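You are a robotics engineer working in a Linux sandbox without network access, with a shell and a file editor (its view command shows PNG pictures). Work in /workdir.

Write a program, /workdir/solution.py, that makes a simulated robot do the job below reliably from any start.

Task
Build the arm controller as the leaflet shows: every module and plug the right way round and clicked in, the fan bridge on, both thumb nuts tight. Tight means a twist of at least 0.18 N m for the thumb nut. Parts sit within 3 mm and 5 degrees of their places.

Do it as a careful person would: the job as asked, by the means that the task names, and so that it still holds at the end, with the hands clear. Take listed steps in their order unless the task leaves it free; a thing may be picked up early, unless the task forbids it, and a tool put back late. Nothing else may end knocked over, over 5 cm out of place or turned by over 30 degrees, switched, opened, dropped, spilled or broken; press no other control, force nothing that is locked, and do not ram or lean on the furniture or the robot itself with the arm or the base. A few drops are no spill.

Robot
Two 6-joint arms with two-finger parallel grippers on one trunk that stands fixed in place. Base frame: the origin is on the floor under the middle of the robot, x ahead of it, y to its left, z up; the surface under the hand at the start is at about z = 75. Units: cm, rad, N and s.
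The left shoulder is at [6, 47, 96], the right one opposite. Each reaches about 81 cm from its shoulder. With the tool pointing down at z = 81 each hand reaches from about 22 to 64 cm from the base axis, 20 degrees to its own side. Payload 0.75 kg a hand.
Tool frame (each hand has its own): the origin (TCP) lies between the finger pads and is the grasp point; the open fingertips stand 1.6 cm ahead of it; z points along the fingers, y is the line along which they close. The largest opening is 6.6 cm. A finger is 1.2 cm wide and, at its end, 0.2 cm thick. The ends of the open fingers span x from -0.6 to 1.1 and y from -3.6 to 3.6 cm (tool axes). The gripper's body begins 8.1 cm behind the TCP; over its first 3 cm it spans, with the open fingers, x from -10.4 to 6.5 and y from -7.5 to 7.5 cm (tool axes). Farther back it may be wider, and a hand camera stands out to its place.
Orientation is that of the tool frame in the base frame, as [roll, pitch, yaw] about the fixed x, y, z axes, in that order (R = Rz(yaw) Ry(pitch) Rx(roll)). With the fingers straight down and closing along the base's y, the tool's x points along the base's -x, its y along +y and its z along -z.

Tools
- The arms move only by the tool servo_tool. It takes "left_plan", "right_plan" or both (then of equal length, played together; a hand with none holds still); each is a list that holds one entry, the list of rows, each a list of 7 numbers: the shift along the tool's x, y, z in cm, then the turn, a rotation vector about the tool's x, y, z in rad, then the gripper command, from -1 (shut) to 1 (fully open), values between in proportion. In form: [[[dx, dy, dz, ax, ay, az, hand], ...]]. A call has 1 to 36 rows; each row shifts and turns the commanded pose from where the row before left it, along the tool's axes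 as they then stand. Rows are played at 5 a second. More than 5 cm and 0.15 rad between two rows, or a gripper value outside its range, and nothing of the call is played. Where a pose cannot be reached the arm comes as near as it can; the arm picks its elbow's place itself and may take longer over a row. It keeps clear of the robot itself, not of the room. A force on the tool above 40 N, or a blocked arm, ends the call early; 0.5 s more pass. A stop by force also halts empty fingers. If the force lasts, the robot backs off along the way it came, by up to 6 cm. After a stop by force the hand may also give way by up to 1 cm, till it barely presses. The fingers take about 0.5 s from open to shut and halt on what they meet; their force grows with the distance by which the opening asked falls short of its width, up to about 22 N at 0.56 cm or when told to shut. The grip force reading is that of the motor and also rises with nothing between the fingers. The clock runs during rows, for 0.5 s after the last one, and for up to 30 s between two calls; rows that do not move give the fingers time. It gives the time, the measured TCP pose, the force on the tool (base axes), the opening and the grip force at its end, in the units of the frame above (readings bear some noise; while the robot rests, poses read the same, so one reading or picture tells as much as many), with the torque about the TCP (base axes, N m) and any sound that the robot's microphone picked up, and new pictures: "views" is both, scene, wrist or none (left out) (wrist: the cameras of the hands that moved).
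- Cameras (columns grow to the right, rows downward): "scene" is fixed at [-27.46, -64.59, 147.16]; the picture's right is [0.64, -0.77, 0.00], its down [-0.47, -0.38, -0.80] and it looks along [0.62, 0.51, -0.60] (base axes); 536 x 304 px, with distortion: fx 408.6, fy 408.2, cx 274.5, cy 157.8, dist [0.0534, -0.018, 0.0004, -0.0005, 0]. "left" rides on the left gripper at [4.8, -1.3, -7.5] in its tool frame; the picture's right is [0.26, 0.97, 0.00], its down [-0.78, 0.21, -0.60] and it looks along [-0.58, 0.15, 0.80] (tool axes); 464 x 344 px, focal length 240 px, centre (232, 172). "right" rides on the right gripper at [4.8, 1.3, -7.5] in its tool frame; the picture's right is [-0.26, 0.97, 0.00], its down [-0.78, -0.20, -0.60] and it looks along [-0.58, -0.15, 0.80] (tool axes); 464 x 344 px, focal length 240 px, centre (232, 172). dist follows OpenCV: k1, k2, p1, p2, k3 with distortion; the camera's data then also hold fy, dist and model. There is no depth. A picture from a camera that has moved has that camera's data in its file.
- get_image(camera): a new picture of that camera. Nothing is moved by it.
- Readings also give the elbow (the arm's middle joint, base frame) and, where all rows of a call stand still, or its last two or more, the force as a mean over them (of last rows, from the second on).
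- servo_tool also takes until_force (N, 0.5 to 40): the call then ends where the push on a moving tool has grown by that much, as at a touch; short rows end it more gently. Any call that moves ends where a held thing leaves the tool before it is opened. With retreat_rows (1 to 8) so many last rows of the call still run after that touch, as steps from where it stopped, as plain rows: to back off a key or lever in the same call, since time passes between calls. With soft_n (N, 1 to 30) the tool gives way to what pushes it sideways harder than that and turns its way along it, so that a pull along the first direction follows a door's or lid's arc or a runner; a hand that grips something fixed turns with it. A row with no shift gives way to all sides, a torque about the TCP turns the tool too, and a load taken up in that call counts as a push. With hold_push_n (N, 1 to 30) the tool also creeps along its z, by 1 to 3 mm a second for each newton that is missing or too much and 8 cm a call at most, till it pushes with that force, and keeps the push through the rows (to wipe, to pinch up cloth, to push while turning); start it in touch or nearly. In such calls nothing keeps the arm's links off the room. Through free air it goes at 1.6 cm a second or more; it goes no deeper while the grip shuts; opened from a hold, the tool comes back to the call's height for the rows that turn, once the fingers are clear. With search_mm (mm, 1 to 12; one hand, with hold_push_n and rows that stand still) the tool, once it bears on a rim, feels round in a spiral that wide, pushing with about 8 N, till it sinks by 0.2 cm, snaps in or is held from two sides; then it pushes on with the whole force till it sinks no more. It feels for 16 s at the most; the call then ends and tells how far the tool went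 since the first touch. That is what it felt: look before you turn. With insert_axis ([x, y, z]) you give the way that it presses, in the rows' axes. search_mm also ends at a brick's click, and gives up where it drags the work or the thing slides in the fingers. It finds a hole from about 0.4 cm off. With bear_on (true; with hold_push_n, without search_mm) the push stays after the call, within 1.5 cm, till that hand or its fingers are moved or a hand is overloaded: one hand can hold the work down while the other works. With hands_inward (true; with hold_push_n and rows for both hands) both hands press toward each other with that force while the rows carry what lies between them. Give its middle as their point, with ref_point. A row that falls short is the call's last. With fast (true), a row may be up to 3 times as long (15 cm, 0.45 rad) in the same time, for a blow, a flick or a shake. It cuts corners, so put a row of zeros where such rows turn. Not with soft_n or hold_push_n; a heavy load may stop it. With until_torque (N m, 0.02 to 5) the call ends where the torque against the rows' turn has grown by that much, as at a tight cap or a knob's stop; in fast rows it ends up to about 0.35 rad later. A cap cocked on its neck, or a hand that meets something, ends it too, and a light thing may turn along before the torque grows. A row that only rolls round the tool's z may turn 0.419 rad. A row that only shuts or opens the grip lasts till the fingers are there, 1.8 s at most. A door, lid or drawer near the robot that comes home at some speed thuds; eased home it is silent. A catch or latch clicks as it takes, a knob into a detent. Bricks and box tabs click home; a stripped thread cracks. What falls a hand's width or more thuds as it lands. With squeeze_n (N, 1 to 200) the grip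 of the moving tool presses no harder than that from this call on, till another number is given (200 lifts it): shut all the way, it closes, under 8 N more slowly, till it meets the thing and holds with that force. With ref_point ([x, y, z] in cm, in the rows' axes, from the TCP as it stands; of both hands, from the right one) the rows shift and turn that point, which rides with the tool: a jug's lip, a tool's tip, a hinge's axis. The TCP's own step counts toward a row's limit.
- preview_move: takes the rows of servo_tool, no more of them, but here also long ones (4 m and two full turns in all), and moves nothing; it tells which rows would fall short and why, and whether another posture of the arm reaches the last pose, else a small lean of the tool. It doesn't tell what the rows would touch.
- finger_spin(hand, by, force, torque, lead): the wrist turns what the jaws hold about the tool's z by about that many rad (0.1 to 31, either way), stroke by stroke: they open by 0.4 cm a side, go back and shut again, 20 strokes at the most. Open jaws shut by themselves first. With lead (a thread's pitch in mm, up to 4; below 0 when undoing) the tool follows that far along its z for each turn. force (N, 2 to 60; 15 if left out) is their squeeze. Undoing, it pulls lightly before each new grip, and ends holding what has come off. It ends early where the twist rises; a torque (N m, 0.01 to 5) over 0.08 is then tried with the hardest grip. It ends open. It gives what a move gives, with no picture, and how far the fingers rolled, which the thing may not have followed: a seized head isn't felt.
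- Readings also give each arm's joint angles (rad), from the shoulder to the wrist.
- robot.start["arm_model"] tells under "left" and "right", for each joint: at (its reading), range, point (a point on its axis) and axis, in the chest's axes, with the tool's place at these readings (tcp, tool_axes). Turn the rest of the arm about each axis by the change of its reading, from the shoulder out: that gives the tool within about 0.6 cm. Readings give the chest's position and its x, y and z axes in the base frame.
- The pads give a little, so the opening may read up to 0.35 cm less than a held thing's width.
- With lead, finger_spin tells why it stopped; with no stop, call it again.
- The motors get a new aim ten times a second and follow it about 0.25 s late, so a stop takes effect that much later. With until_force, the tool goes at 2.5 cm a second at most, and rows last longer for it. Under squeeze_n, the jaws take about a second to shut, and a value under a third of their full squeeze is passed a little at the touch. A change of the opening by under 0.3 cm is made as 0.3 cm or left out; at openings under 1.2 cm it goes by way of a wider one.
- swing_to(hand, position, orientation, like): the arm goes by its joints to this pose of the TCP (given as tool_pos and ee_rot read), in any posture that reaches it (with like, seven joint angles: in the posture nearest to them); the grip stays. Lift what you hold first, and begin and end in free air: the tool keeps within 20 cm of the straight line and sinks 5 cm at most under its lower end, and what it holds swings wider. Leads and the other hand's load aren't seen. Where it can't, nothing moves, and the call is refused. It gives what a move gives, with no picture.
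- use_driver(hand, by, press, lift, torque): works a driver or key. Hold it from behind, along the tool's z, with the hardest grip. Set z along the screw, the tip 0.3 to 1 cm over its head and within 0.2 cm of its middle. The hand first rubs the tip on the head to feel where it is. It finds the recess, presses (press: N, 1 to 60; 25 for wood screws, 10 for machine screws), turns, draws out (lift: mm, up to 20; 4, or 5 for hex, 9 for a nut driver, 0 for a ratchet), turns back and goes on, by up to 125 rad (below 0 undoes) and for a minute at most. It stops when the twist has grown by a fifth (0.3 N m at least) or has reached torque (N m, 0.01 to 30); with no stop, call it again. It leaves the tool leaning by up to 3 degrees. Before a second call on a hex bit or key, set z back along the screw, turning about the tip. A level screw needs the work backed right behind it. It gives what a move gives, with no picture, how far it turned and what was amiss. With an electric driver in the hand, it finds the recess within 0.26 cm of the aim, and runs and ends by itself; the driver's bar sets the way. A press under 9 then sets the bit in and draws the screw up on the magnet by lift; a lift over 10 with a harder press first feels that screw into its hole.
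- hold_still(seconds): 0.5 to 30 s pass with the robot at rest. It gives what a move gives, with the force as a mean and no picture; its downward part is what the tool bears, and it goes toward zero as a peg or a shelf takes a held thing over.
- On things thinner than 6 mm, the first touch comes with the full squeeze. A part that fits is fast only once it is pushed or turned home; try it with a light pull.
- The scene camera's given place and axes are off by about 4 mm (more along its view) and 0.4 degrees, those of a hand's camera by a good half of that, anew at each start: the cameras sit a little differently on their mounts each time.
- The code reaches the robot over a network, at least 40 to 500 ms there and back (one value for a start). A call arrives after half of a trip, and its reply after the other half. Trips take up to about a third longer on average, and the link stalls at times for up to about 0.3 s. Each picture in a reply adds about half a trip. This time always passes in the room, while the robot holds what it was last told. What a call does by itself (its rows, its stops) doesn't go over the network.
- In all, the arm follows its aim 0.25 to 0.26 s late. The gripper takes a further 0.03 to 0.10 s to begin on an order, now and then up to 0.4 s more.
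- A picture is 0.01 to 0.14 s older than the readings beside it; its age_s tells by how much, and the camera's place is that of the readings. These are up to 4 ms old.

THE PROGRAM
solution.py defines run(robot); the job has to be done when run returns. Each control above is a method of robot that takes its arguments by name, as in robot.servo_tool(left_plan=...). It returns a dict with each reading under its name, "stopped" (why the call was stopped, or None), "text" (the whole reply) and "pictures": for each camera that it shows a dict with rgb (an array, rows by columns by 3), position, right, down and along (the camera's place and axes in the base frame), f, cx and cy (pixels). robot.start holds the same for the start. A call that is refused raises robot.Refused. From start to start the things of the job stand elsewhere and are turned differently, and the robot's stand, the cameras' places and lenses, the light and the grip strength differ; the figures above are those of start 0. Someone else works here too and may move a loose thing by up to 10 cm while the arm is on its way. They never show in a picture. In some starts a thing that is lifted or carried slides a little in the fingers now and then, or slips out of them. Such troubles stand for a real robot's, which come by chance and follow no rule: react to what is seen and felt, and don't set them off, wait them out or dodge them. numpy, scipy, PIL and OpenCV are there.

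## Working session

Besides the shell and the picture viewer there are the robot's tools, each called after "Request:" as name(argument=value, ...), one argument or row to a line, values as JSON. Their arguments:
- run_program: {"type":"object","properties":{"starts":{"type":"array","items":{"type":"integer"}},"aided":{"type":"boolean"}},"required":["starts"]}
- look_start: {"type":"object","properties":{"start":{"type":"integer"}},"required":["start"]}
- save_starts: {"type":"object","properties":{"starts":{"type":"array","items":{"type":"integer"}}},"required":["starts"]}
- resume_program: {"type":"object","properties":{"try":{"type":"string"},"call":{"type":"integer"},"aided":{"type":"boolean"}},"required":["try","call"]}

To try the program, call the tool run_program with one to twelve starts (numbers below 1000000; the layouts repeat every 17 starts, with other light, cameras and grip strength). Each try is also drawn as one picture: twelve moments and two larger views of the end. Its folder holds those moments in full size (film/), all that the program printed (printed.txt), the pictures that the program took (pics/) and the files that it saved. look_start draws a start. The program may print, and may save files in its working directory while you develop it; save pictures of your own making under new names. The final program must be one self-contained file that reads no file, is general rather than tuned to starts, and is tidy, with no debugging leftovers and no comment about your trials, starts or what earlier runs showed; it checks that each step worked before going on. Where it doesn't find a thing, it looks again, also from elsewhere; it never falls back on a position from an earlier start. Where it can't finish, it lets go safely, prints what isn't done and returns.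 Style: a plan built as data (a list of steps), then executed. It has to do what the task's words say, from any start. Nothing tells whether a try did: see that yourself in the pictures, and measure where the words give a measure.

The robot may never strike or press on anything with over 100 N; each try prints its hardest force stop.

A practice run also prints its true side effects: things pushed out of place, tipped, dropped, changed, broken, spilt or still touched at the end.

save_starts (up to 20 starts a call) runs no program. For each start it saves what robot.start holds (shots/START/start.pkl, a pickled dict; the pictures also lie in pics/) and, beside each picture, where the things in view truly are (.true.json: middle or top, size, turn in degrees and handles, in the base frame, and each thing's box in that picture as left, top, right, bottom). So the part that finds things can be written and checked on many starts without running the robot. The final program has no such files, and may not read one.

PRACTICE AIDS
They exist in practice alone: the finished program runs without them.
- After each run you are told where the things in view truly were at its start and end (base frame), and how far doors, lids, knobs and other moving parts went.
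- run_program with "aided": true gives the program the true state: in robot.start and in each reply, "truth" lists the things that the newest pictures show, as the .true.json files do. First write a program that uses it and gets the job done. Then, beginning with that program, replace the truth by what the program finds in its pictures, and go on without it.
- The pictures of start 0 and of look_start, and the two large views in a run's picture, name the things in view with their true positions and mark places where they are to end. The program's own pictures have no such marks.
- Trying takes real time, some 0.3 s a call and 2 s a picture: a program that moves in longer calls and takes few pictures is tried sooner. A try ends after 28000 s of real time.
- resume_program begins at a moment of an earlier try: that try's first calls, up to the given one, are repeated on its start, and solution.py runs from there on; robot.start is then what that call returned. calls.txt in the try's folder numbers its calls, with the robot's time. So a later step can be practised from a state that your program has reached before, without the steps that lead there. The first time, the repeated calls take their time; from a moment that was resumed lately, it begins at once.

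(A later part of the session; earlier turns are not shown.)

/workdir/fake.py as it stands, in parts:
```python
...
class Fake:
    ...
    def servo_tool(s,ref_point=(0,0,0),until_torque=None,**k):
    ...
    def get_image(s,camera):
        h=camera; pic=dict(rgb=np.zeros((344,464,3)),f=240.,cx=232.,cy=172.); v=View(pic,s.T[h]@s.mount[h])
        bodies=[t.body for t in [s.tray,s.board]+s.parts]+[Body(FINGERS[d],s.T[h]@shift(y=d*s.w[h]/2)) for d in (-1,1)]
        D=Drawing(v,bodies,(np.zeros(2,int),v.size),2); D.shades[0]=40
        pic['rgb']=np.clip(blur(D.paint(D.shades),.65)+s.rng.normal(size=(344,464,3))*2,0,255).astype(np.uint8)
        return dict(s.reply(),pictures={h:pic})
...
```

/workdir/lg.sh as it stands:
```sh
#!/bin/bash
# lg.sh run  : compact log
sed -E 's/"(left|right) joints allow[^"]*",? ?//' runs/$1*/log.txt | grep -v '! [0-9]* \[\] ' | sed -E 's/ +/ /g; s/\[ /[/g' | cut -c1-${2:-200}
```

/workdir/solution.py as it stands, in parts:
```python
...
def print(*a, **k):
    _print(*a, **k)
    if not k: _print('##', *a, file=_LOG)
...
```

View /workdir/runs/029_start0/film.png

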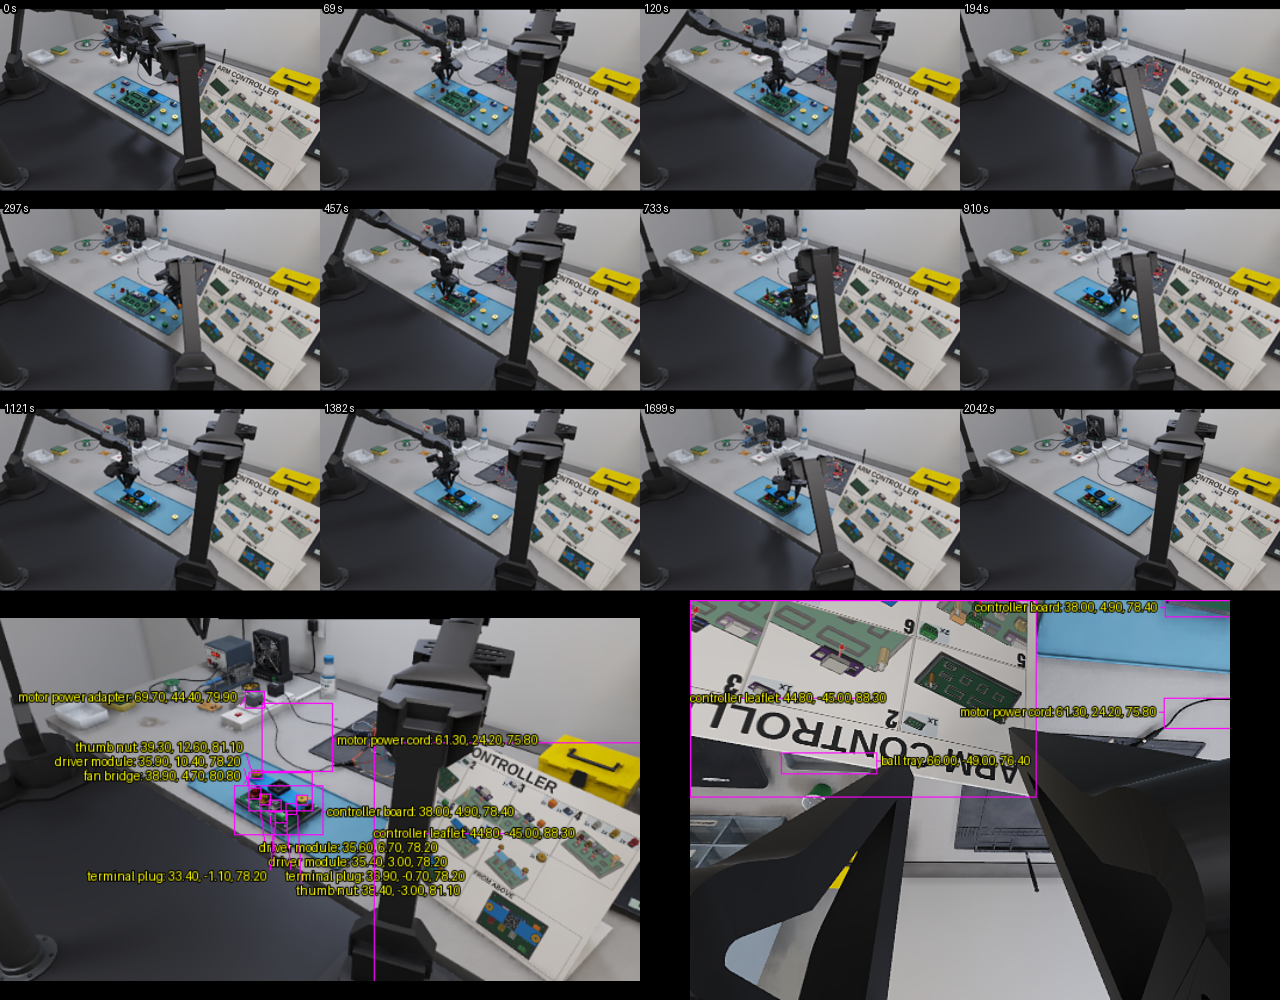

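```bash
cd /workdir; for s in 0 1 3 5 6 7 8 9 12 13; do echo "$s: $(grep -E 'wring' runs/029_start$s/log.txt | tr -s ' ' | tr '\n' ' ')"; done; ./lg.sh 029_start0 150 | awk '/! 695/{f=1} f' | head -75
```

```text
0:  wring 0.242  wring 0.226  wring 0.266  wring 0.230  wring 0.254 
1:  wring 0.306  wring 0.306 
3:  wring 0.296  wring 0.314 
5:  wring 0.248  wring 0.262  wring 0.220  wring 0.290 
6:  wring 0.266  wring 0.302 
7:  wring 0.298  wring 0.316 
8:  wring 0.282  wring 0.160  wring 0.298 
9:  wring 0.302  wring 0.304 
12:  wring 0.302  wring 0.302 
13:  wring 0.242  wring 0.290  wring 0.304 
 ! 695 ['stopped in row 7 (left hand): the torque grew by the amount asked; the commanded pose is now the measured one'] F [0. 0.7 0.4] T -0.09
 roll -2.69 -> -1.89 T -0.090 F [0. 0.7 0.4] w 2.43 moved [-1.6 -1.1 -0.4]
 look 72 left board 0.74 [-0.2 -0.1 -0.1 -0.1 0. -0.1] sd [0.1 0.1 0.1]
 inspect thumb nut 0.63 1.00 [-0.2 -0.2 -0.3 -0. -0. -0. ]
 roll -2.70 -> -2.67 T 0.110 F [1.9 -1.9 0.3] w 2.49 moved [0. 0. -0.]
 roll -2.67 -> -2.63 T 0.210 F [1.7 -2.9 0.7] w 2.49 moved [0. 0. -0.]
 roll -2.62 -> -2.57 T 0.200 F [1.6 -2.5 0.4] w 2.49 moved [-0.1 0.1 0. ]
 roll -2.57 -> -2.51 T 0.170 F [2.3 -2.8 2.1] w 2.49 moved [0. -0.1 -0. ]
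 roll -2.51 -> -2.47 T 0.120 F [-0.5 -0.2 0.7] w 2.49 moved [-0.3 0.5 0.2]
 roll -2.47 -> -2.41 T 0.150 F [-0.5 -0.8 0.5] w 2.49 moved [0. 0. -0.]
 roll -2.41 -> -2.36 T 0.130 F [-0.9 -0.3 0.1] w 2.43 moved [-0.1 -0.3 0. ]
 roll -2.36 -> -2.32 T 0.170 F [-0.5 -0.8 -0.3] w 2.43 moved [0. 0.1 0. ]
 roll -2.32 -> -2.27 T 0.200 F [1.6 -1.9 1.9] w 2.43 moved [0.1 0.1 -0. ]
 roll -2.27 -> -2.23 T 0.250 F [1.8 -2.8 1.4] w 2.43 moved [-0.1 -0.3 -0. ]
 roll -2.22 -> -2.18 T 0.300 F [-0.2 -0.2 0. ] w 2.43 moved [-0.1 0.3 0. ]
 roll -2.17 -> -2.13 T 0.260 F [0.6 -1.6 0.1] w 2.43 moved [-0. -0.3 -0.1]
 roll -2.11 -> -2.10 T 0.340 F [-1.2 -0.7 0.6] w 2.46 moved [-0.4 -0.2 0.1]
 roll -2.07 -> -2.03 T 0.240 F [1.7 -2.7 -0.1] w 2.46 moved [-0.1 -0.4 -0.1]
 roll -2.02 -> -1.98 T 0.280 F [-1.7 -1.1 -0.8] w 2.46 moved [-0.2 -0.2 0.1]
 roll -1.97 -> -1.93 T 0.230 F [0.3 -2.1 1.1] w 2.46 moved [-0.2 -0.3 -0. ]
 wring 0.242
 ! 739 ['stopped in row 13 (left hand): the held thing left the tool; the commanded pose is now the measured one'] F [-2.2 2.1 3. ] T 0.0
## setback: the thumb nut slipped out of the fingers
pick thumb nut left across [-1. 0. 0.] tilt 0.00 at [38.34 12.67 80.53] call 742
 look 73 left board 0.05 [0.4 -0.4 -0.5 0. 0.1 -0.1] sd [0.3 0.2 0.3]
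 follow thumb nut 0.71 1.00 [7.3 -2. 0.1 0. 0. -1.4]
 look 74 left board 0.33 [0.1 -0.1 -0.6 0. 0.1 -0.1] sd [0.2 0.1 0.2]
 follow thumb nut 0.72 1.00 [-0. 0.1 0.1 -0. -0. -1.8]
 ease 7 steps, left 0.02 [-1.1 0.7] F [-2.9 3.1 0.7]
 holds w 2.49 [-0. -0.6 -0.2 -0.2 0. 0. ]
 press 2 steps NO CLICK F [1.28 -1.2 10.45] moved [0.1 -0. -0.2]
 ! 757 ['stopped in row 3 (left hand): the torque grew by the amount asked; the commanded pose is now the measured one'] F [-0.1 -0.2 -0.1] T -0.18
 roll -2.30 -> -2.06 T -0.180 F [-0.1 -0.2 -0.1] w 2.43 moved [0.3 0.5 -1.7]
 look 75 left board 0.62 [4.1 -5.8 -0.1 -0. 0.2 2.1] sd [0.1 0.1 0.1]
 inspect thumb nut 0.62 1.00 [0.1 -0.3 -4.4 -0.1 0. -0. ]
 roll -2.70 -> -2.68 T 0.140 F [-1.3 0.4 0.8] w 2.43 moved [0. -0.1 0.1]
 roll -2.68 -> -2.63 T 0.160 F [-1.6 1.7 0.4] w 2.43 moved [0. -0.1 -0. ]
 roll -2.63 -> -2.58 T 0.230 F [-1.8 1.3 -0.1] w 2.43 moved [0.4 0. -0.1]
 roll -2.58 -> -2.54 T 0.240 F [0.6 -0.4 -0.2] w 2.43 moved [0.1 -0.1 -0. ]
 roll -2.53 -> -2.49 T 0.340 F [-0.2 -1.2 1.2] w 2.43 moved [0. -0.3 0. ]
 roll -2.48 -> -2.44 T 0.270 F [-3. 2.4 -0.9] w 2.46 moved [-0.1 0. 0.1]
 roll -2.42 -> -2.39 T 0.260 F [0.8 -1.8 0.6] w 2.46 moved [0. -0.4 0.1]
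 roll -2.38 -> -2.32 T 0.190 F [1.7 -2.5 -0.1] w 2.46 moved [-0.3 -0.5 0.2]
 roll -2.32 -> -2.27 T 0.090 F [0.8 -1.7 1.1] w 2.43 moved [-0.3 -0.7 -0.2]
 roll -2.27 -> -2.23 T 0.150 F [-0.7 -1.4 -0.1] w 2.4 moved [-0.3 -0.5 0. ]
 roll -2.23 -> -2.18 T 0.160 F [1.8 -3.6 1. ] w 2.37 moved [-0.3 -0.6 -0.1]
 roll -2.18 -> -2.14 T 0.250 F [1.9 -3.4 0.6] w 2.37 moved [-0.3 -0.4 0. ]
 roll -2.12 -> -2.09 T 0.280 F [0.7 -3.7 -0.5] w 2.37 moved [-0.3 -0.3 0.2]
 roll -2.08 -> -2.02 T 0.140 F [-0.6 -1.8 -0.8] w 2.34 moved [-0.3 -0.3 -0.1]
 roll -2.02 -> -1.96 T 0.020 F [-1.1 -1. -0.4] w 2.25 moved [-0.9 -0.7 -0.1]
 roll -1.96 -> -1.90 T -0.010 F [-2. -1.3 -0.1] w 2.19 moved [-0.5 -0.4 -0. ]
 wring 0.226
 press 4 steps NO CLICK F [0.15 -1.28 13.11] moved [-1.3 -3.2 -0.7]
 ! 811 ['stopped in row 6 (left hand): the held thing left the tool; the commanded pose is now the measured one'] F [-3. 2.7 0.4] T -0.04
## setback: the thumb nut slipped out of the fingers
pick thumb nut left across [-1. 0. 0.] tilt 0.00 at [39.01 12.52 80.53] call 813
 look 76 left board 0.79 [0.2 -1. -0.4 0.1 0.2 0. ] sd [0.2 0.2 0.2]
 follow thumb nut 0.73 1.00 [-0.1 0.1 0.1 0. 0. -1.8]
 look 77 left board 0.79 [0.7 -0. -0.1 -0.1 0.2 0.1] sd [0.1 0.1 0.2]
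 follow thumb nut 0.73 1.00 [-0. -0.1 0. -0. 0. -2.8]
 ease 10 steps, left 0.02 [2. -1.5] F [1. -0.2 0.8]
 holds w 2.46 [0. 1.3 -0.2 -0.2 0. -0. ]
 press 2 steps NO CLICK F [3.03 -3.2 11.38] moved [-0.1 -0.5 -0.8]
 ! 831 ['stopped in row 3 (left hand): the torque grew by the amount asked; the commanded pose is now the measured one'] F [2.3 -3.7 -5.4] T -0.03
 roll -2.24 -> -2.10 T -0.030 F [2.3 -3.7 -5.4] w 2.28 moved [-1.9 -3.5 0.3]
 look 78 left board 0.64 [-0.5 -0.5 -0.1 -0. 0.2 0.1] sd [0.1 0.1 0.1]
 inspect thumb nut 0.65 1.00 [0.1 -0.3 -4.6 0. 0. -0. ]
 roll -2.69 -> -2.65 T 0.100 F [-2. 1.8 -1.2] w 2.49 moved [-0.1 0.4 0.1]
 roll -2.65 -> -2.61 T 0.060 F [-1.8 0.4 0.1] w 2.46 moved [-0.1 0.3 0.1]
 roll -2.61 -> -2.56 T 0.100 F [1.2 -2.2 0.7] w 2.43 moved [0. 0. 0.4]
 roll -2.56 -> -2.52 T 0.210 F [-1.5 0.8 -1.7] w 2.43 moved [-0.1 0.4 0.1]
 roll -2.52 -> -2.47 T 0.240 F [0.3 -2.4 -0.4] w 2.43 moved [0.2 -0.2 -0. ]
 roll -2.46 -> -2.43 T 0.320 F [-0.6 0. 0.6] w 2.46 moved [0. -0.3 0. ]
 roll -2.42 -> -2.38 T 0.310 F [1.3 -2.1 0.6] w 2.46 moved [-0. -0.4 -0. ]
 roll -2.37 -> -2.33 T 0.330 F [-2.4 1.1 -3.3] w 2.46 moved [-0.2 -0.6 0. ]
```

```bash
cd /workdir; ls runs/029_start0 | head; grep -n '' runs/029_start0/calls.txt | sed -n '1,3p;700,712p' | cut -c1-260; for s in 1 6 8 13; do echo start $s; ./lg.sh 029_start$s 150 | grep -B18 wring | grep -E 'roll|wring|inspect' | awk '{ if ($1=="roll") printf "%s:%s(%s) ", $4,$6,$(NF-4); else print "\n" $0 }' | sed 's/(w)//g' ; done
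```

```text
calls.txt
film
film.png
log.pkl
log.txt
pics
printed.txt
solution.py
1:1 2.8 s servo_tool
2:2 5.7 s servo_tool
3:3 8.4 s servo_tool
700:700 1125.3 s servo_tool
701:701 1126.9 s servo_tool
702:702 1130.9 s servo_tool
703:703 1131.3 s get_image
704:704 1133.2 s servo_tool
705:705 1134.5 s servo_tool
706:706 1135.8 s servo_tool
707:707 1137.5 s servo_tool
708:708 1138.9 s servo_tool
709:709 1140.7 s servo_tool
710:710 1142.4 s servo_tool
711:711 1150.4 s servo_tool
712:712 1151.9 s servo_tool
start 1

 inspect thumb nut 0.70 1.00 [0.1 -0.2 -0.8 0.1 0.1 -0. ]
2.69:0.020(2.46) 
 inspect thumb nut 0.61 1.00 [0.1 -0.2 -0.8 0. 0. 0. ]
2.69:0.000(2.48) 
 inspect thumb nut 0.56 1.00 [0.2 -0.2 -0.9 0. 0.1 0. ]
-1.58:-0.180(2.42) 
 inspect thumb nut 0.57 1.00 [0.1 -0.2 -0.4 0. 0.1 0. ]
-2.68:0.230(2.42) -2.64:0.300(moved) -2.59:0.260(2.42) -2.55:0.310(moved) -2.49:0.360(2.44) -2.45:0.400(moved) 
 wring 0.306

 inspect thumb nut 0.65 1.00 [0. -0.1 -0.7 -0.1 -0. 0. ]
2.69:0.020(2.42) 
 inspect thumb nut 0.67 1.00 [0. -0.2 -0.7 -0.1 0. -0. ]
2.69:0.020(2.42) 
 inspect thumb nut 0.65 1.00 [0. -0.2 -0.7 -0.1 -0. -0. ]
0.90:-0.170(2.44) 
 inspect thumb nut 0.65 1.00 [0. -0.2 -0.5 -0.1 -0. 0. ]
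-2.67:0.240(moved) -2.63:0.320(2.44) -2.59:0.350(2.44) -2.54:0.370(2.44) -2.49:0.370(2.44) -2.45:0.400(moved) 
 wring 0.306

 inspect thumb nut 0.64 1.00 [-0.1 -0.3 -1. 0. 0. -0. ]
2.69:0.040(2.41) 
 inspect thumb nut 0.56 1.00 [-0.2 -0.2 -0.9 -0.1 -0. 0. ]
-2.10:-0.210(2.41) 
 inspect thumb nut 0.60 1.00 [-0.2 -0.3 -0.2 0. -0. -0. ]
-2.66:0.140(moved) -2.62:0.190(2.41) -2.58:0.240(2.41) -2.53:0.270(2.41) -2.48:0.320(2.41) -2.44:0.300(2.41) -2.39:0.420(2.41) -2.35:0.360(2.44) -2.30:0.410(moved) 
 wring 0.302
-1.85:-0.170(2.44) 
 inspect thumb nut 0.58 1.00 [0.3 -0. -0.3 -0. 0.2 -0. ]
-2.68:0.210(2.49) -2.63:0.240(2.49) -2.59:0.310(2.49) -2.54:0.230(2.49) -2.49:0.300(2.49) -2.43:0.180(2.49) -2.37:0.220(2.49) -2.32:0.140(moved) -2.27:0.140(2.44) -2.23:0.240(2.41) -2.18:0.260(2.41) -2.15:0.300(2.41) -2.10:0.370(2.44) -2.05:0.440(2.44) 
 wring 0.302

 inspect thumb nut 0.57 1.00 [-0.1 -0.1 -0.5 0. 0. -0. ]
-2.67:0.160(moved) -2.62:0.180(2.41) -2.58:0.230(2.41) -2.53:0.300(2.43) -2.49:0.310(moved) -2.44:0.300(moved) -2.39:0.300(moved) -2.33:0.310(2.45) -2.30:0.310(moved) -2.20:0.010(2.43) -2.16:0.010(moved) -2.12:0.160(moved) -2.07:0.160(moved) -2.04:0.230(2.36) -1.97:0.200(2.38) -1.93:0.200(moved) 
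 wring 0.242
-2.37:-0.050(2.41) 
 inspect thumb nut 0.63 1.00 [0.1 -0.3 -3.9 -0. 0. 0. ]
-2.66:0.130(moved) -2.61:0.110(2.47) -2.54:0.020(moved) -2.50:0.120(moved) -2.47:0.140(2.41) -2.42:0.250(2.41) -2.39:0.360(2.41) 
 wring 0.290
-1.79:-0.140(2.41) 
 inspect thumb nut 0.62 1.00 [0.2 0. -0.4 -0. 0.1 0. ]
-2.68:0.200(moved) -2.64:0.250(2.47) -2.59:0.330(moved) -2.54:0.330(moved) -2.48:0.260(2.48) -2.44:0.240(2.48) -2.38:0.180(moved) -2.32:0.170(moved) -2.26:-0.050(2.45) -2.22:0.140(2.41) -2.18:0.210(2.41) -2.13:0.200(2.41) -2.09:0.270(moved) -2.04:0.320(2.43) -2.00:0.380(2.43) 
 wring 0.304
start 6

 inspect thumb nut 0.59 1.00 [0. -0. -0.5 -0.2 -0.1 0. ]
-2.67:0.150(2.42) -2.63:0.250(2.42) -2.58:0.270(moved) -2.53:0.290(moved) -2.49:0.290(moved) -2.44:0.340(moved) -2.39:0.330(moved) -2.34:0.330(moved) -2.29:0.290(moved) -2.24:0.220(2.48) -2.16:0.060(2.42) -2.11:0.120(2.39) -2.08:0.200(moved) -2.02:0.220(2.37) -1.99:0.340(moved) -1.90:-0.040(moved) 
 wring 0.266

 inspect thumb nut 0.62 1.00 [0.1 -0. -0.8 -0.2 -0.1 0. ]
2.69:0.040(2.48) 
 inspect thumb nut 0.58 1.00 [0.1 -0. -0.9 -0.2 -0.1 -0. ]
2.69:-0.030(2.42) 
 inspect thumb nut 0.62 1.00 [0.1 -0. -0.7 -0.2 -0.1 -0. ]
-0.63:-0.170(2.42) 
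 inspect thumb nut 0.63 1.00 [0.1 -0. -0.5 -0.2 -0. -0. ]
-2.67:0.200(2.42) -2.63:0.210(moved) -2.58:0.200(moved) -2.54:0.290(moved) -2.49:0.340(moved) -2.44:0.350(2.42) -2.39:0.390(moved) 
 wring 0.302
start 8

 inspect thumb nut 0.56 1.00 [0. -0.2 -0.4 0.1 0.1 0. ]
-2.67:0.170(2.41) -2.63:0.270(moved) -2.58:0.220(2.43) -2.53:0.300(moved) -2.48:0.270(moved) -2.44:0.360(2.43) -2.39:0.330(moved) -2.33:0.200(2.45) -2.28:0.250(2.47) -2.21:0.110(2.43) -2.16:0.080(moved) -2.12:0.210(2.39) -2.08:0.240(2.38) -2.03:0.260(moved) -1.96:0.070(moved) -1.90:0.000(2.24) 
 wring 0.282

 inspect thumb nut 0.65 1.00 [0.3 0.1 -0.4 -0. 0.2 0. ]
-2.67:0.100(moved) -2.62:0.070(moved) -2.57:0.120(moved) -2.52:0.110(moved) -2.47:0.060(moved) -2.42:0.110(moved) -2.37:0.110(moved) -2.33:0.160(2.43) -2.28:0.110(2.43) -2.22:0.080(moved) -2.17:0.100(moved) -2.12:0.140(moved) -2.07:0.130(moved) -2.02:0.130(2.43) -1.97:0.100(2.43) -1.93:0.130(2.43) 
 wring 0.160
-0.59:-0.160(2.43) 
 inspect thumb nut 0.65 1.00 [0.3 0.1 -0.2 -0.1 0.3 0. ]
-2.70:0.320(2.43) 
 wring 0.298
start 13

 inspect thumb nut 0.57 1.00 [-0.1 -0.1 -0.5 0. 0. -0. ]
-2.67:0.160(moved) -2.62:0.180(2.41) -2.58:0.230(2.41) -2.53:0.300(2.43) -2.49:0.310(moved) -2.44:0.300(moved) -2.39:0.300(moved) -2.33:0.310(2.45) -2.30:0.310(moved) -2.20:0.010(2.43) -2.16:0.010(moved) -2.12:0.160(moved) -2.07:0.160(moved) -2.04:0.230(2.36) -1.97:0.200(2.38) -1.93:0.200(moved) 
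 wring 0.242
-2.37:-0.050(2.41) 
 inspect thumb nut 0.63 1.00 [0.1 -0.3 -3.9 -0. 0. 0. ]
-2.66:0.130(moved) -2.61:0.110(2.47) -2.54:0.020(moved) -2.50:0.120(moved) -2.47:0.140(2.41) -2.42:0.250(2.41) -2.39:0.360(2.41) 
 wring 0.290
-1.79:-0.140(2.41) 
 inspect thumb nut 0.62 1.00 [0.2 0. -0.4 -0. 0.1 0. ]
-2.68:0.200(moved) -2.64:0.250(2.47) -2.59:0.330(moved) -2.54:0.330(moved) -2.48:0.260(2.48) -2.44:0.240(2.48) -2.38:0.180(moved) -2.32:0.170(moved) -2.26:-0.050(2.45) -2.22:0.140(2.41) -2.18:0.210(2.41) -2.13:0.200(2.41) -2.09:0.270(moved) -2.04:0.320(2.43) -2.00:0.380(2.43) 
 wring 0.304
```

```bash
cd /workdir; awk '$4=="get_image"{n++; if(n>=71&&n<=73) print NR, $0, "look", n}' runs/029_start0/calls.txt; sed -n '755,790p' runs/029_start0/calls.txt | awk '{printf "%s:%.1f%s ", $1, $2-p, ($4=="get_image"?"I":""); p=$2}'; cat shots/0/pics/*left*.true.json | head -c 900
```

```text
743 743 1216.1 s get_image look 71
753 753 1239.2 s get_image look 72
769 769 1262.3 s get_image look 73
755:1242.4 756:1.4 757:1.2 758:1.3 759:1.3 760:1.3 761:1.3 762:1.3 763:1.2 764:1.7 765:2.9 766:1.5 767:1.6 768:1.5 769:0.4I 770:1.9 771:1.3 772:1.7 773:1.1 774:1.1 775:1.1 776:1.1 777:1.1 778:1.1 779:1.1 780:1.1 781:1.3 782:1.1 783:1.1 784:1.1 785:1.1 786:1.1 787:1.1 788:1.1 789:1.1 790:1.1 {"time_s": 0.0, "things": [{"name": "fan bridge", "centre": [48.2, 5.0, 76.2], "size": [18.0, 4.4, 1.6], "yaw": -90.0, "tilt": 0, "foot_top_z": [75.4, 77.0], "box": [58, 66, 218, 135]}, {"name": "processor module", "centre": [46.5, 23.0, 76.3], "size": [5.2, 2.4, 1.9], "yaw": -90.0, "tilt": 0, "foot_top_z": [75.4, 77.3], "box": [263, 113, 307, 139]}, {"name": "regulator module", "centre": [47.5, -9.0, 76.4], "size": [3.4, 2.2, 1.9], "yaw": -90.0, "tilt": 0, "foot_top_z": [75.4, 77.3], "box": [0, 58, 29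, 84]}, {"name": "relay", "centre": [47.5, -16.0, 76.6], "size": [2.0, 1.6, 2.4], "yaw": -90.0, "tilt": 0, "foot_top_z": [75.4, 77.8]}, {"name": "driver module", "centre": [40.0, 18.5, 76.5], "size": [1.8, 2.2, 2.2], "yaw": -90.0, "tilt": 0, "foot_top_z": [75.4, 77.6], "box": [259, 52, 281, 79]}, {"name": "driver module", "centre": [40.0, 25.5, 76.5], "size": [1.8, 2.2, 2.2], "yaw": -90.0, 
```

```bash
cd /workdir; cat > x3_nut.py <<'E'
import numpy as np
def run(robot):
    H='left'; log=open('log.txt','w',buffering=1); S=dict(cmd=robot.start[H+'_joint angles'][6], grip=-1.0)
    def nut():
        r=robot.get_image(camera=H); t=r['truth']; t=t['things'] if isinstance(t,dict) else t
        n=[x for x in t if x['name']=='thumb nut' and x['centre'][2]>80]; b=[x for x in t if 'bridge' in x['name']]
        return [(x['yaw'],x['centre']) for x in n+b]
    def step(a,still=0,pic=True,tag=''):
        n=int(abs(a)/.14)+1
        r=robot.servo_tool(**{H+'_plan':[[[0,0,0,0,0,a/n,S['grip']]]*n+[[0,0,0,0,0,0,S['grip']]]*still]}); S['cmd']+=a
        q=r[H+'_joint angles'][6]
        print(tag,'t %.1f a %.2f q %.3f lag %.3f T %.2f w %.2f g %.1f'%(r['time_s'],a,q,S['cmd']-q,-r[H+'_ft_torque'][2]*-1,r[H+'_width'],r[H+'_grasp_force']),nut() if pic else '',r['stopped'] or '',[l for l in r['text'].splitlines() if 'heard' in l],file=log)
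        return r
    def regrip():
        S['grip']=0.2; step(0,3,tag='open'); r=step(-2.7-S['cmd'],1,tag='back'); S['cmd']=r[H+'_joint angles'][6]; S['grip']=-1.0; step(0,3,tag='shut')
    print(robot.start['text'],file=log); step(0)
    for i in range(20): step(.05)
    for i in range(3): step(0,tag='still')
    regrip()
    for i in range(8): step(.02)
    for i in range(6): step(.05)
    for i in range(4): step(0,tag='still')
    regrip()
    for i in range(3): step(.1)
    regrip()
    for i in range(6): step(.05)
E
cp x3_nut.py solution.py
```

```text
(no output)
```

Request:
resume_program(
  try="029_start0",
  call=764,
  aided=true,
)

```text
start 0: the program crashed; ended at 1298 s after 51 calls; force stops 0; side effects: none; picture: runs/030_start0/film.png
truly, at the start (base frame, cm): fan bridge middle [48.2, 5.0, 76.2], turned -90.0 degrees; processor module middle [46.5, 23.0, 76.3], turned -90.0 degrees; regulator module middle [47.5, -9.0, 76.4], turned -90.0 degrees; relay middle [47.5, -16.0, 76.6], turned -90.0 degrees; driver module middle [40.0, 18.5, 76.5], turned -90.0 degrees; driver module middle [40.0, 25.5, 76.5], turned -90.0 degrees; driver module middle [33.5, 18.5, 76.5], turned -90.0 degrees; terminal plug middle [33.0, -8.5, 76.5], turned -90.0 degrees; terminal plug middle [33.0, -15.5, 76.5], turned -90.0 degrees; thumb nut middle [40.2, -8.5, 76.1], turned -90.0 degrees; thumb nut middle [40.2, -15.5, 76.1], turned -90.0 degrees; controller board middle [37.7, 5.0, 78.4], turned -90.0 degrees; antistatic work tray middle [40.5, 5.0, 75.5], turned -90.0 degrees; barrel power plug middle [62.0, 4.7, 76.1], turned -124.0 degrees; motor power cord middle [61.3, 24.2, 75.8]; barrel power jack middle [64.6, 2.9, 76.0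], turned -124.0 degrees
truly, at the end (base frame, cm): fan bridge middle [38.6, 4.9, 80.8], turned -90.0 degrees; driver module middle [35.2, 10.4, 78.2], turned -90.0 degrees; driver module middle [35.2, 6.7, 78.2], turned -90.0 degrees; driver module middle [35.2, 3.0, 78.2], turned -90.0 degrees; terminal plug middle [36.9, -0.6, 78.2], turned -89.0 degrees; terminal plug middle [33.4, -1.2, 78.2], turned -90.0 degrees; thumb nut middle [38.5, 12.9, 81.1], turned -20.0 degrees; thumb nut middle [40.2, -15.5, 76.1], turned -90.0 degrees; controller board middle [37.7, 5.0, 78.4], turned -90.0 degrees; antistatic work tray middle [40.5, 5.0, 75.5], turned -90.0 degrees; barrel power plug middle [62.0, 4.7, 76.1], turned -124.0 degrees; motor power cord middle [61.3, 24.2, 75.8]; barrel power jack middle [64.6, 2.9, 76.0], turned -124.0 degrees; controller leaflet middle [44.8, -45.0, 88.3], turned -100.0 degrees; single-board computer middle [78.9, 9.4, 75.8], turned -78.0 degrees; ball tray middle [66.0, -49.0, 76.4], turned -90.0 degrees
truly, parts that move: bench power switch turns from -10 (shut) to 10 (open) degrees: 10 at the start, 10 to 10 on the way, 10 at the end
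Traceback (most recent call last):
  File "solution.py", line 19, in run
    regrip()
    ~~~~~~^^
  File "solution.py", line 15, in regrip
    S['grip']=0.2; step(0,3,tag='open'); r=step(-2.7-S['cmd'],1,tag='back'); S['cmd']=r[H+'_joint angles'][6]; S['grip']=-1.0; step(0,3,tag='shut')
                                           ~~~~^^^^^^^^^^^^^^^^^^^^^^^^^^^^
  File "solution.py", line 10, in step
    r=robot.servo_tool(**{H+'_plan':[[[0,0,0,0,0,a/n,S['grip']]]*n+[[0,0,0,0,0,0,S['grip']]]*still]}); S['cmd']+=a
Refused: the rows must be a list of 1 to 36 entries
```

```bash
cd /workdir; cut -c1-200 runs/030_start0/log.txt
```

```text
time_s: 1254.4
left_tool_pos: [38.49, 12.72, 82.56]
left_ee_rot: [3.124, -0.004, -1.244]
left_ft_force: [1.3, -2.0, 4.8]
left_mean force: [1.75, -2.07, 4.52]
left_ft_torque: [0.1, 0.15, -0.03]
left_width: 2.49
left_grasp_force: 22.1
left_joint angles: [0.805, 0.581, 0.0, 1.522, 0.021, 1.04, 2.691]
left_elbow: [20.89, 31.5, 117.82]
right_tool_pos: [44.79, -32.36, 110.64]
right_ee_rot: [3.021, 0.154, -2.81]
right_ft_force: [-0.2, -0.3, 0.3]
right_mean force: [0.11, 0.15, 0.05]
right_ft_torque: [0.03, 0.01, 0.01]
right_width: 3.69
right_grasp_force: 0.0
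right_joint angles: [0.3, 0.098, 0.0, 1.306, 0.126, 1.588, -0.03]
right_elbow: [14.5, -44.42, 125.31]
left joints allow a turn about the tool's z of: [5.76, -0.349]
chest position: [-0.02, -0.01, 95.99]
chest axes: [[1.0, 0.0, 0.0001], [0.0, 1.0, 0.0], [-0.0001, 0.0, 1.0]]
 t 1255.6 a 0.00 q 2.690 lag 0.001 T -0.02 w 2.49 g 21.6 [(23.0, [38.5, 12.8, 81.1]), (-90.0, [38.6, 4.9, 80.8])]  []
 t 1257.3 a 0.05 q 2.648 lag 0.093 T 0.00 w 2.46 g 22.2 [(21.0, [38.5, 12.8, 81.1]), (-90.0, [38.6, 4.9, 80.8])]  []
 t 1258.9 a 0.05 q 2.601 lag 0.190 T 0.04 w 2.46 g 21.8 [(19.0, [38.5, 12.8, 81.1]), (-90.0, [38.6, 4.9, 80.8])]  []
 t 1260.7 a 0.05 q 2.552 lag 0.289 T 0.04 w 2.46 g 22.1 [(16.0, [38.5, 12.8, 81.1]), (-90.0, [38.6, 4.9, 80.8])]  []
 t 1262.5 a 0.05 q 2.498 lag 0.393 T 0.04 w 2.46 g 21.9 [(13.0, [38.5, 12.8, 81.1]), (-90.0, [38.6, 4.9, 80.8])]  []
 t 1264.1 a 0.05 q 2.457 lag 0.484 T 0.06 w 2.46 g 22.5 [(11.0, [38.5, 12.8, 81.1]), (-90.0, [38.6, 4.9, 80.8])]  []
 t 1265.8 a 0.05 q 2.403 lag 0.588 T 0.05 w 2.46 g 22.5 [(8.0, [38.5, 12.9, 81.1]), (-90.0, [38.6, 4.9, 80.8])]  []
 t 1267.4 a 0.05 q 2.351 lag 0.690 T 0.03 w 2.46 g 22.1 [(5.0, [38.5, 12.9, 81.1]), (-90.0, [38.6, 4.9, 80.8])]  []
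 t 1269.1 a 0.05 q 2.299 lag 0.792 T -0.01 w 2.46 g 22.0 [(3.0, [38.5, 12.9, 81.1]), (-90.0, [38.6, 4.9, 80.8])]  []
 t 1270.8 a 0.05 q 2.253 lag 0.888 T 0.03 w 2.46 g 21.9 [(0.0, [38.5, 12.9, 81.1]), (-90.0, [38.6, 4.9, 80.8])]  []
 t 1272.5 a 0.05 q 2.208 lag 0.983 T 0.06 w 2.46 g 22.4 [(-2.0, [38.5, 12.9, 81.1]), (-90.0, [38.6, 4.9, 80.8])]  []
 t 1274.2 a 0.05 q 2.157 lag 1.084 T 0.01 w 2.46 g 21.8 [(-5.0, [38.5, 12.9, 81.1]), (-90.0, [38.6, 4.9, 80.8])]  []
 t 1275.8 a 0.05 q 2.105 lag 1.186 T 0.07 w 2.43 g 22.2 [(-7.0, [38.5, 12.9, 81.1]), (-90.0, [38.6, 4.9, 80.8])]  []
 t 1277.7 a 0.05 q 2.065 lag 1.276 T 0.11 w 2.43 g 21.3 [(-10.0, [38.5, 12.9, 81.1]), (-90.0, [38.6, 4.9, 80.8])]  []
 t 1279.4 a 0.05 q 2.011 lag 1.380 T 0.14 w 2.43 g 21.6 [(-12.0, [38.5, 12.9, 81.1]), (-90.0, [38.6, 4.9, 80.8])]  []
 t 1281.1 a 0.05 q 1.963 lag 1.478 T 0.07 w 2.43 g 22.5 [(-13.0, [38.5, 12.9, 81.1]), (-90.0, [38.6, 4.9, 80.8])]  []
 t 1282.7 a 0.05 q 1.916 lag 1.575 T 0.18 w 2.43 g 21.9 [(-15.0, [38.5, 12.9, 81.1]), (-90.0, [38.6, 4.9, 80.8])]  []
 t 1284.4 a 0.05 q 1.873 lag 1.668 T 0.19 w 2.43 g 22.2 [(-16.0, [38.5, 12.9, 81.1]), (-90.0, [38.6, 4.9, 80.8])]  []
 t 1286.1 a 0.05 q 1.820 lag 1.771 T 0.19 w 2.43 g 22.1 [(-17.0, [38.5, 12.9, 81.1]), (-90.0, [38.6, 4.9, 80.8])]  []
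 t 1287.8 a 0.05 q 1.780 lag 1.861 T 0.21 w 2.43 g 22.5 [(-18.0, [38.5, 12.9, 81.1]), (-90.0, [38.6, 4.9, 80.8])]  []
 t 1289.4 a 0.05 q 1.723 lag 1.968 T 0.19 w 2.43 g 21.9 [(-20.0, [38.5, 12.9, 81.1]), (-90.0, [38.6, 4.9, 80.8])]  []
still t 1291.1 a 0.00 q 1.714 lag 1.977 T 0.10 w 2.43 g 22.3 [(-20.0, [38.5, 12.9, 81.1]), (-90.0, [38.6, 4.9, 80.8])]  []
still t 1292.8 a 0.00 q 1.709 lag 1.982 T 0.06 w 2.43 g 21.5 [(-20.0, [38.5, 12.9, 81.1]), (-90.0, [38.6, 4.9, 80.8])]  []
still t 1294.5 a 0.00 q 1.707 lag 1.984 T 0.07 w 2.43 g 22.2 [(-20.0, [38.5, 12.9, 81.1]), (-90.0, [38.6, 4.9, 80.8])]  []
open t 1296.9 a 0.00 q 1.702 lag 1.989 T 0.05 w 3.93 g 0.1 [(-20.0, [38.5, 12.9, 81.1]), (-90.0, [38.6, 4.9, 80.8])]  []
```

```bash
cd /workdir; ./lg.sh 029_start5 170 | grep -B42 -A22 'does not go in' | grep -vE '^ ?(withdraw)'
```

```text
 ease 14 steps, left 0.35 [-0. -0.6] F [-3.8 6.3 10.4]
 ! 302 ['heard: snap'] F [1.22 -2.85 16.75] T 0.04
 press 3 steps click F [1.22 -2.85 16.75] moved [-0.3 0.7 -4.7]
 look 37 left board 0.64 [0.5 -0.2 -0.1 0.2 -0.2 0. ] sd [0.1 0.1 0.1]
 inspect white driver 0.87 1.00 [0.1 0.1 0.6 -0.2 -0.3 0.3]
== plug_in ('terminal plug', 'inner terminal') t 523
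 route terminal plug 5.5 left 0.2s
 route terminal plug 14.5 right 0.1s
pick terminal plug left across [-0. -1. 0.] tilt 0.00 at [23.08 -4.02 75.4 ] call 314
 look 38 left board 0.47 [-0.5 -0.7 -0.2 0. -0. 0.1] sd [0.3 0.3 0.5]
 follow terminal plug 0.68 1.00 [3.9 -1.9 0.1 -0. -0. 0.1]
 look 39 left board 0.36 [-0.2 -0.8 0.1 0. 0. -0. ] sd [0.3 0.2 0.4]
 follow terminal plug 0.63 1.00 [-0.3 0.7 0. -0. -0. 0.1]
 ease 8 steps, left -0.06 [1.1 0.2] F [-2.1 5.2 1.2]
 holds w 2.11 [-1. 0. 0.6 -0. -0.3 0. ]
 carried 9 rows, top 9.9 off [2. -6. 20.]
 look 40 left board 0.65 [-0.2 -0.3 0.5 0.1 -0.1 -0.1] sd [0.1 0.1 0.1]
 in hand [-0.5 0.2 0.4 -0.1 -0.3 -0.1] | 0.53 [0.5 0.2 0. ] 0.54 [0.2 1.2 0.3] 0.58 [0.6 1.4 3.4]
 look 41 left board 0.65 [-0.1 -0.4 0.3 -0. -0.2 -0. ] sd [0. 0.1 0.1]
 in hand [-0.3 0.3 0.4 -0.1 -0.4 0.1] | 0.50 [0.7 0.2 0.1] 0.51 [0.9 0.4 0.5] 0.59 [0.8 1.5 5.6]
 ease 19 steps, left 0.44 [0.7 -0.3] F [2.8 1. 8.2]
 look 42 left board 0.66 [-0.1 0.2 0.4 0.1 -0.1 -0. ] sd [0.1 0.1 0.1]
 in hand [-0.5 0.2 0.4 -0.1 -0.3 -0.1] | 0.53 [0.5 0.1 0. ] 0.54 [0.3 1.1 0.3] 0.58 [0.6 1.5 3.7]
 look 43 left board 0.65 [-0.1 -0.3 -0.1 -0. -0.1 -0. ] sd [0.1 0.1 0.1]
 in hand [-0.2 0.2 0.3 -0.1 -0.4 -0.1] | 0.55 [0.8 0.2 0.1] 0.54 [1.1 0.7 0.5] 0.58 [0.5 2.3 5.8]
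 ease 30 steps, left 0.44 [0.6 0. ] F [-0.1 6.6 7.8]
 look 44 left board 0.66 [0.2 0.8 0.1 0.1 -0.1 -0. ] sd [0.1 0.1 0.1]
 in hand [-0.5 0.2 0.4 -0.1 -0.3 -0.1] | 0.53 [0.5 0.1 0.1] 0.53 [0.3 1.1 0.3] 0.56 [0.5 1.6 3.6]
 look 45 left board 0.65 [-0.6 -0.6 -0. 0. -0.1 0.1] sd [0. 0.1 0.1]
 in hand [-0.1 0.2 0.3 -0.1 -0.4 -0. ] | 0.54 [0.9 0.3 0.1] 0.52 [1.2 0.5 0.5] 0.57 [0.5 2.3 6. ]
 ease 7 steps, left 0.82 [0.6 -0.5] F [-0.1 1.1 7.3]
 look 46 left board 0.68 [-0. -0.3 0.3 0.1 -0.1 -0. ] sd [0.1 0.1 0.1]
 in hand [-0.5 0.3 0.4 -0.1 -0.3 -0.1] | 0.52 [0.5 0.1 0. ] 0.53 [0.3 1. 0.3] 0.55 [0.5 1.5 3.2]
 look 47 left board 0.64 [-0.1 -0. -0.1 -0.1 -0.1 0. ] sd [0.1 0.1 0.1]
 in hand [0. 0.2 0.3 -0.1 -0.4 -0.1] | 0.56 [1. 0.3 0.1] 0.53 [1.2 0.7 0.5] 0.56 [0.6 2.4 6.8]
 ease 36 steps, left 0.46 [0.4 0.2] F [11.1 2. 8. ]
## setback: the terminal plug does not go in
 carried 7 rows, top 8.6 off [2. -2. 15.]
 look 48 left board 0.42 [-3.9 -0.2 -0.8 0.2 0.1 1.1] sd [0.3 0.2 0.3]
 in hand [-0.9 0.1 -4.3 0. -1. 0.1] | 0.47 [1.4 0.4 0.1] 0.77 [-0. 4.9 0.7] 0.82 [-0.4 5.9 2.8]
 ease 12 steps, left 0.12 [-0.4 -0.4] F [-0.2 0.3 8.9]
 route terminal plug 0.4 left 0.2s
 route terminal plug 10.9 right 0.1s
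pick terminal plug left across [-1. 0. 0.] tilt -0.00 at [25.03 -2.58 75.4 ] call 492
 look 49 left board 0.74 [-1.9 4.6 -0.2 -0.1 0.1 0.8] sd [0.2 0.3 0.4]
 follow terminal plug 0.72 1.00 [0.2 -0.2 0.1 0. -0. 0.3]
 look 50 left board 0.71 [-0.4 0.5 -0.1 -0.1 0.1 0.1] sd [0.2 0.2 0.3]
 follow terminal plug 0.78 1.00 [-0.1 0.1 0.1 -0. -0. -0.2]
 ease 6 steps, left 0.05 [-1.1 0.4] F [-1.9 4.5 1.8]
 holds w 1.29 [-0. -0.7 -0.4 -1. 0. 0. ]
 carried 7 rows, top 10.0 off [2. -6. 18.]
 look 51 left board 0.68 [0.8 0.2 -0.3 0.2 -0.1 0.1] sd [0.1 0.1 0.1]
 in hand [-0. -0.5 -0.3 -1.2 -0. 0.1] | 0.80 [-0.2 -0.1 0.1] 0.81 [0.2 -1. 0.2] 0.80 [0.4 -1.1 1.2]
 look 52 left board 0.67 [0.5 -0.2 -0. 0.1 -0. 0.1] sd [0.1 0.1 0.1]
 in hand [-0. -0.5 -0.3 -1.1 -0. 0.2] | 0.80 [-0.2 -0.1 0.1] 0.81 [0.1 -0.8 0.2] 0.81 [0.3 -0.9 1. ]
 ease 7 steps, left 0.18 [0.1 -0.5] F [-3.3 8.5 9. ]
 ! 522 ['heard: snap'] F [0.6 1.17 17.76] T 0.0
```

```bash
cd /workdir; ./lg.sh 029_start13 170 | grep -B48 -A22 'does not go in' | grep -vE '^ ?(withdraw)'
```

```text
 ease 10 steps, left -0.18 [0.3 1.7] F [0.3 -1.4 1.2]
 holds w 3.89 [-0.4 0. 1.8 -0. 0.3 0. ]
 carried 10 rows, top 9.5 off [2. -2. 5.]
 look 79 left board 0.80 [0. -0.1 0.5 -0.5 0.1 0. ] sd [0.2 0.1 0.2]
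 in hand [-0.3 0.2 1.9 0.3 0.3 -0. ] | 0.76 [-0.1 -0. -0.1] 0.76 [-0.1 -0. -0.1] 0.76 [-0.1 -0. -0.1]
 look 80 left board 0.79 [-0.4 0.1 0.3 -0.3 0.3 -0. ] sd [0.2 0.1 0.2]
 in hand [-0.3 0.2 1.9 0.4 0.3 0. ] | 0.75 [-0.1 -0.1 -0. ] 0.75 [-0.1 -0.1 -0.1] 0.75 [-0.1 -0.1 -0. ]
 ease 17 steps, left 0.08 [0.8 -0.5] F [-3.3 4.6 7.8]
 look 81 left board 0.79 [0. -0.6 0.2 -0.2 0.2 0.1] sd [0.3 0.2 0.2]
 inspect fan bridge 0.77 0.95 [0.1 0.1 0.4 0. 0.2 0.1]
== screw_on ('thumb nut', 'first stud') t 1107
 route thumb nut 9.6 right spot [29.16 -4.27] up [0. 0. 1.] 1.1s
 route thumb nut 1.3 left 0.2s
pick thumb nut left across [1. -0. 0.] tilt 0.03 at [34.59 -3.66 75.44] call 575
 look 82 left board 0.53 [0.2 0.1 -0.4 -0.2 0.1 -0. ] sd [0.1 0.3 0.6]
 follow thumb nut 0.72 1.00 [-0.1 0.1 0.1 0. 0.1 2.9]
 look 83 left board 0.59 [0.7 -0.2 -1. -0.3 -0.1 -0.1] sd [0. 0.2 0.4]
 follow thumb nut 0.79 1.00 [0.1 0.9 -0.1 0. 0. 0.9]
 ease 8 steps, left -0.20 [0.2 1.1] F [-2.3 5.4 2.1]
 holds w 2.41 [-0. -1. 2. -0.4 0. -0. ]
 carried 23 rows, top 9.2 off [-2. -2. 6.]
 look 84 left board 0.82 [-0. -0.5 -0.5 0. -0. -0.1] sd [0.2 0.1 0.2]
 in hand [0. -1. 1.9 -0.4 0. 0. ] | 0.79 [0. 0.1 -0. ] 0.79 [-0.3 0.6 -0.2] 0.80 [-0.6 1. -1.2]
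 look 85 left board 0.80 [-0.1 -0. -0.5 -0. -0. -0.1] sd [0.2 0.1 0.1]
 in hand [0. -0.9 1.9 -0.4 0. -0. ] | 0.79 [0.1 0.1 -0. ] 0.79 [-0.1 0.4 -0.2] 0.80 [-0.4 0.7 -1. ]
 ease 5 steps, left 0.25 [0. -0.2] F [-0.4 0.5 10.4]
 look 86 left board 0.81 [-0.8 1.5 -0.2 0. -0.1 -0.7] sd [0.2 0.1 0.2]
 in hand [0. -0.8 1.7 -0.2 0.2 -0. ] | 0.79 [0.2 0.3 0.2] 0.79 [-0.3 1. 0. ] 0.79 [-0.3 1. 0. ]
 look 87 left board 0.80 [-0. 0.1 -0.3 0.1 -0.1 -0.1] sd [0.2 0.1 0.2]
 in hand [0. -0.8 1.7 -0.2 0.1 0. ] | 0.79 [0.2 0.3 0.1] 0.80 [-0.2 0.9 0. ] 0.80 [-0.2 0.9 0. ]
 ease 6 steps, left 0.24 [-0.2 -0.1] F [-6.7 5.9 12.1]
 look 88 left board 0.81 [-0.1 0.7 -0.2 -0. -0.1 -0.1] sd [0.2 0.1 0.2]
 in hand [0. -0.6 1.6 -0.1 0.2 0. ] | 0.79 [0.3 0.4 0.2] 0.80 [-0.3 1.4 0.1] 0.80 [-0.3 1.4 0.2]
 look 89 left board 0.80 [-0.4 0. -0.2 0. -0.1 -0.1] sd [0.2 0.1 0.2]
 in hand [0. -0.6 1.6 -0.2 0.2 0.1] | 0.79 [0.4 0.4 0.2] 0.80 [-0.1 1.2 0.1] 0.80 [0. 1. 0.5]
 ease 10 steps, left 0.24 [0.1 0.7] F [-4.3 6.6 8.9]
 look 90 left board 0.81 [-0.1 0. -0.1 0.1 -0.1 -0.1] sd [0.2 0.1 0.2]
 in hand [0. -0.6 1.6 -0.1 0.2 0.1] | 0.77 [0.3 0.4 0.3] 0.79 [-0.4 1.5 0.1] 0.79 [-0.3 1.5 0.3]
 look 91 left board 0.79 [-0. -0. 0. 0.1 -0.1 -0. ] sd [0.2 0.1 0.2]
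 in hand [0. -0.6 1.6 -0.2 0.2 0.1] | 0.77 [0.4 0.4 0.2] 0.78 [-0.2 1.3 0.1] 0.78 [-0. 1.2 0.5]
 ease 6 steps, left 0.67 [0.9 -0.6] F [-1. -0.3 8. ]
## setback: the thumb nut does not go in
 carried 8 rows, top 9.0 off [6. -7. 13.]
 look 92 left board 0.63 [-0.7 -0.9 -0.4 -0.3 0.1 -0. ] sd [0.1 0.3 0.5]
 in hand [0. -0.7 1.6 -0.1 0.2 0.1] | 0.80 [0.3 0.4 0.3] 0.80 [-0.4 1.6 0.1] 0.80 [-0.3 1.4 0.5]
 ease 12 steps, left 0.24 [-1. 1.1] F [-5.6 6.2 8.3]
 route thumb nut 9.6 right spot [32.19 -2.85] up [0. 0. 1.] 1.1s
 route thumb nut 0.5 left 0.2s
pick thumb nut left across [-0.7 0.7 0. ] tilt -0.00 at [31.31 24.29 75.4 ] call 687
 look 93 left board 0.81 [-0.4 0.2 -0.2 -0.1 0.1 -0.1] sd [0.2 0.2 0.3]
 follow thumb nut 0.62 1.00 [0.3 -0.1 0.2 0. -0. -3.9]
 look 94 left board 0.60 [0.5 0.3 -0.5 -0.1 0. 0.1] sd [0.2 0.2 0.3]
 follow thumb nut 0.65 1.00 [-0.2 -0.2 0.3 0. -0. -2.1]
 ease 9 steps, left 0.01 [0.6 -0.5] F [0.1 -0.2 1.7]
 holds w 2.43 [0.1 0.1 -0.1 0. -0. -0. ]
 carried 32 rows, top 9.5 off [3. -1. 6.]
 look 95 left board 0.81 [0.5 1.1 0.2 -0. -0. 0.1] sd [0.2 0.1 0.2]
 in hand [0.3 0.5 0.3 0.3 -0.1 -0.2] | 0.78 [-0.3 -0.4 -0.2] 0.80 [0.2 -1.2 -0.1] 0.80 [0. -1.1 -0.6]
 look 96 left board 0.80 [0.3 0.5 0.3 -0. -0.1 -0. ] sd [0.2 0.1 0.2]
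 in hand [0.3 0.5 0.4 0.3 -0.2 0. ] | 0.77 [-0.3 -0.4 -0.3] 0.80 [0.3 -1.4 -0.2] 0.80 [0.1 -1.2 -0.7]
 ease 8 steps, left 0.09 [-0. 0.8] F [-1.6 3.1 9.2]
 press 1 steps NO CLICK F [-1.41 1.1 13.81] moved [-0.1 0.1 -0.1]
```

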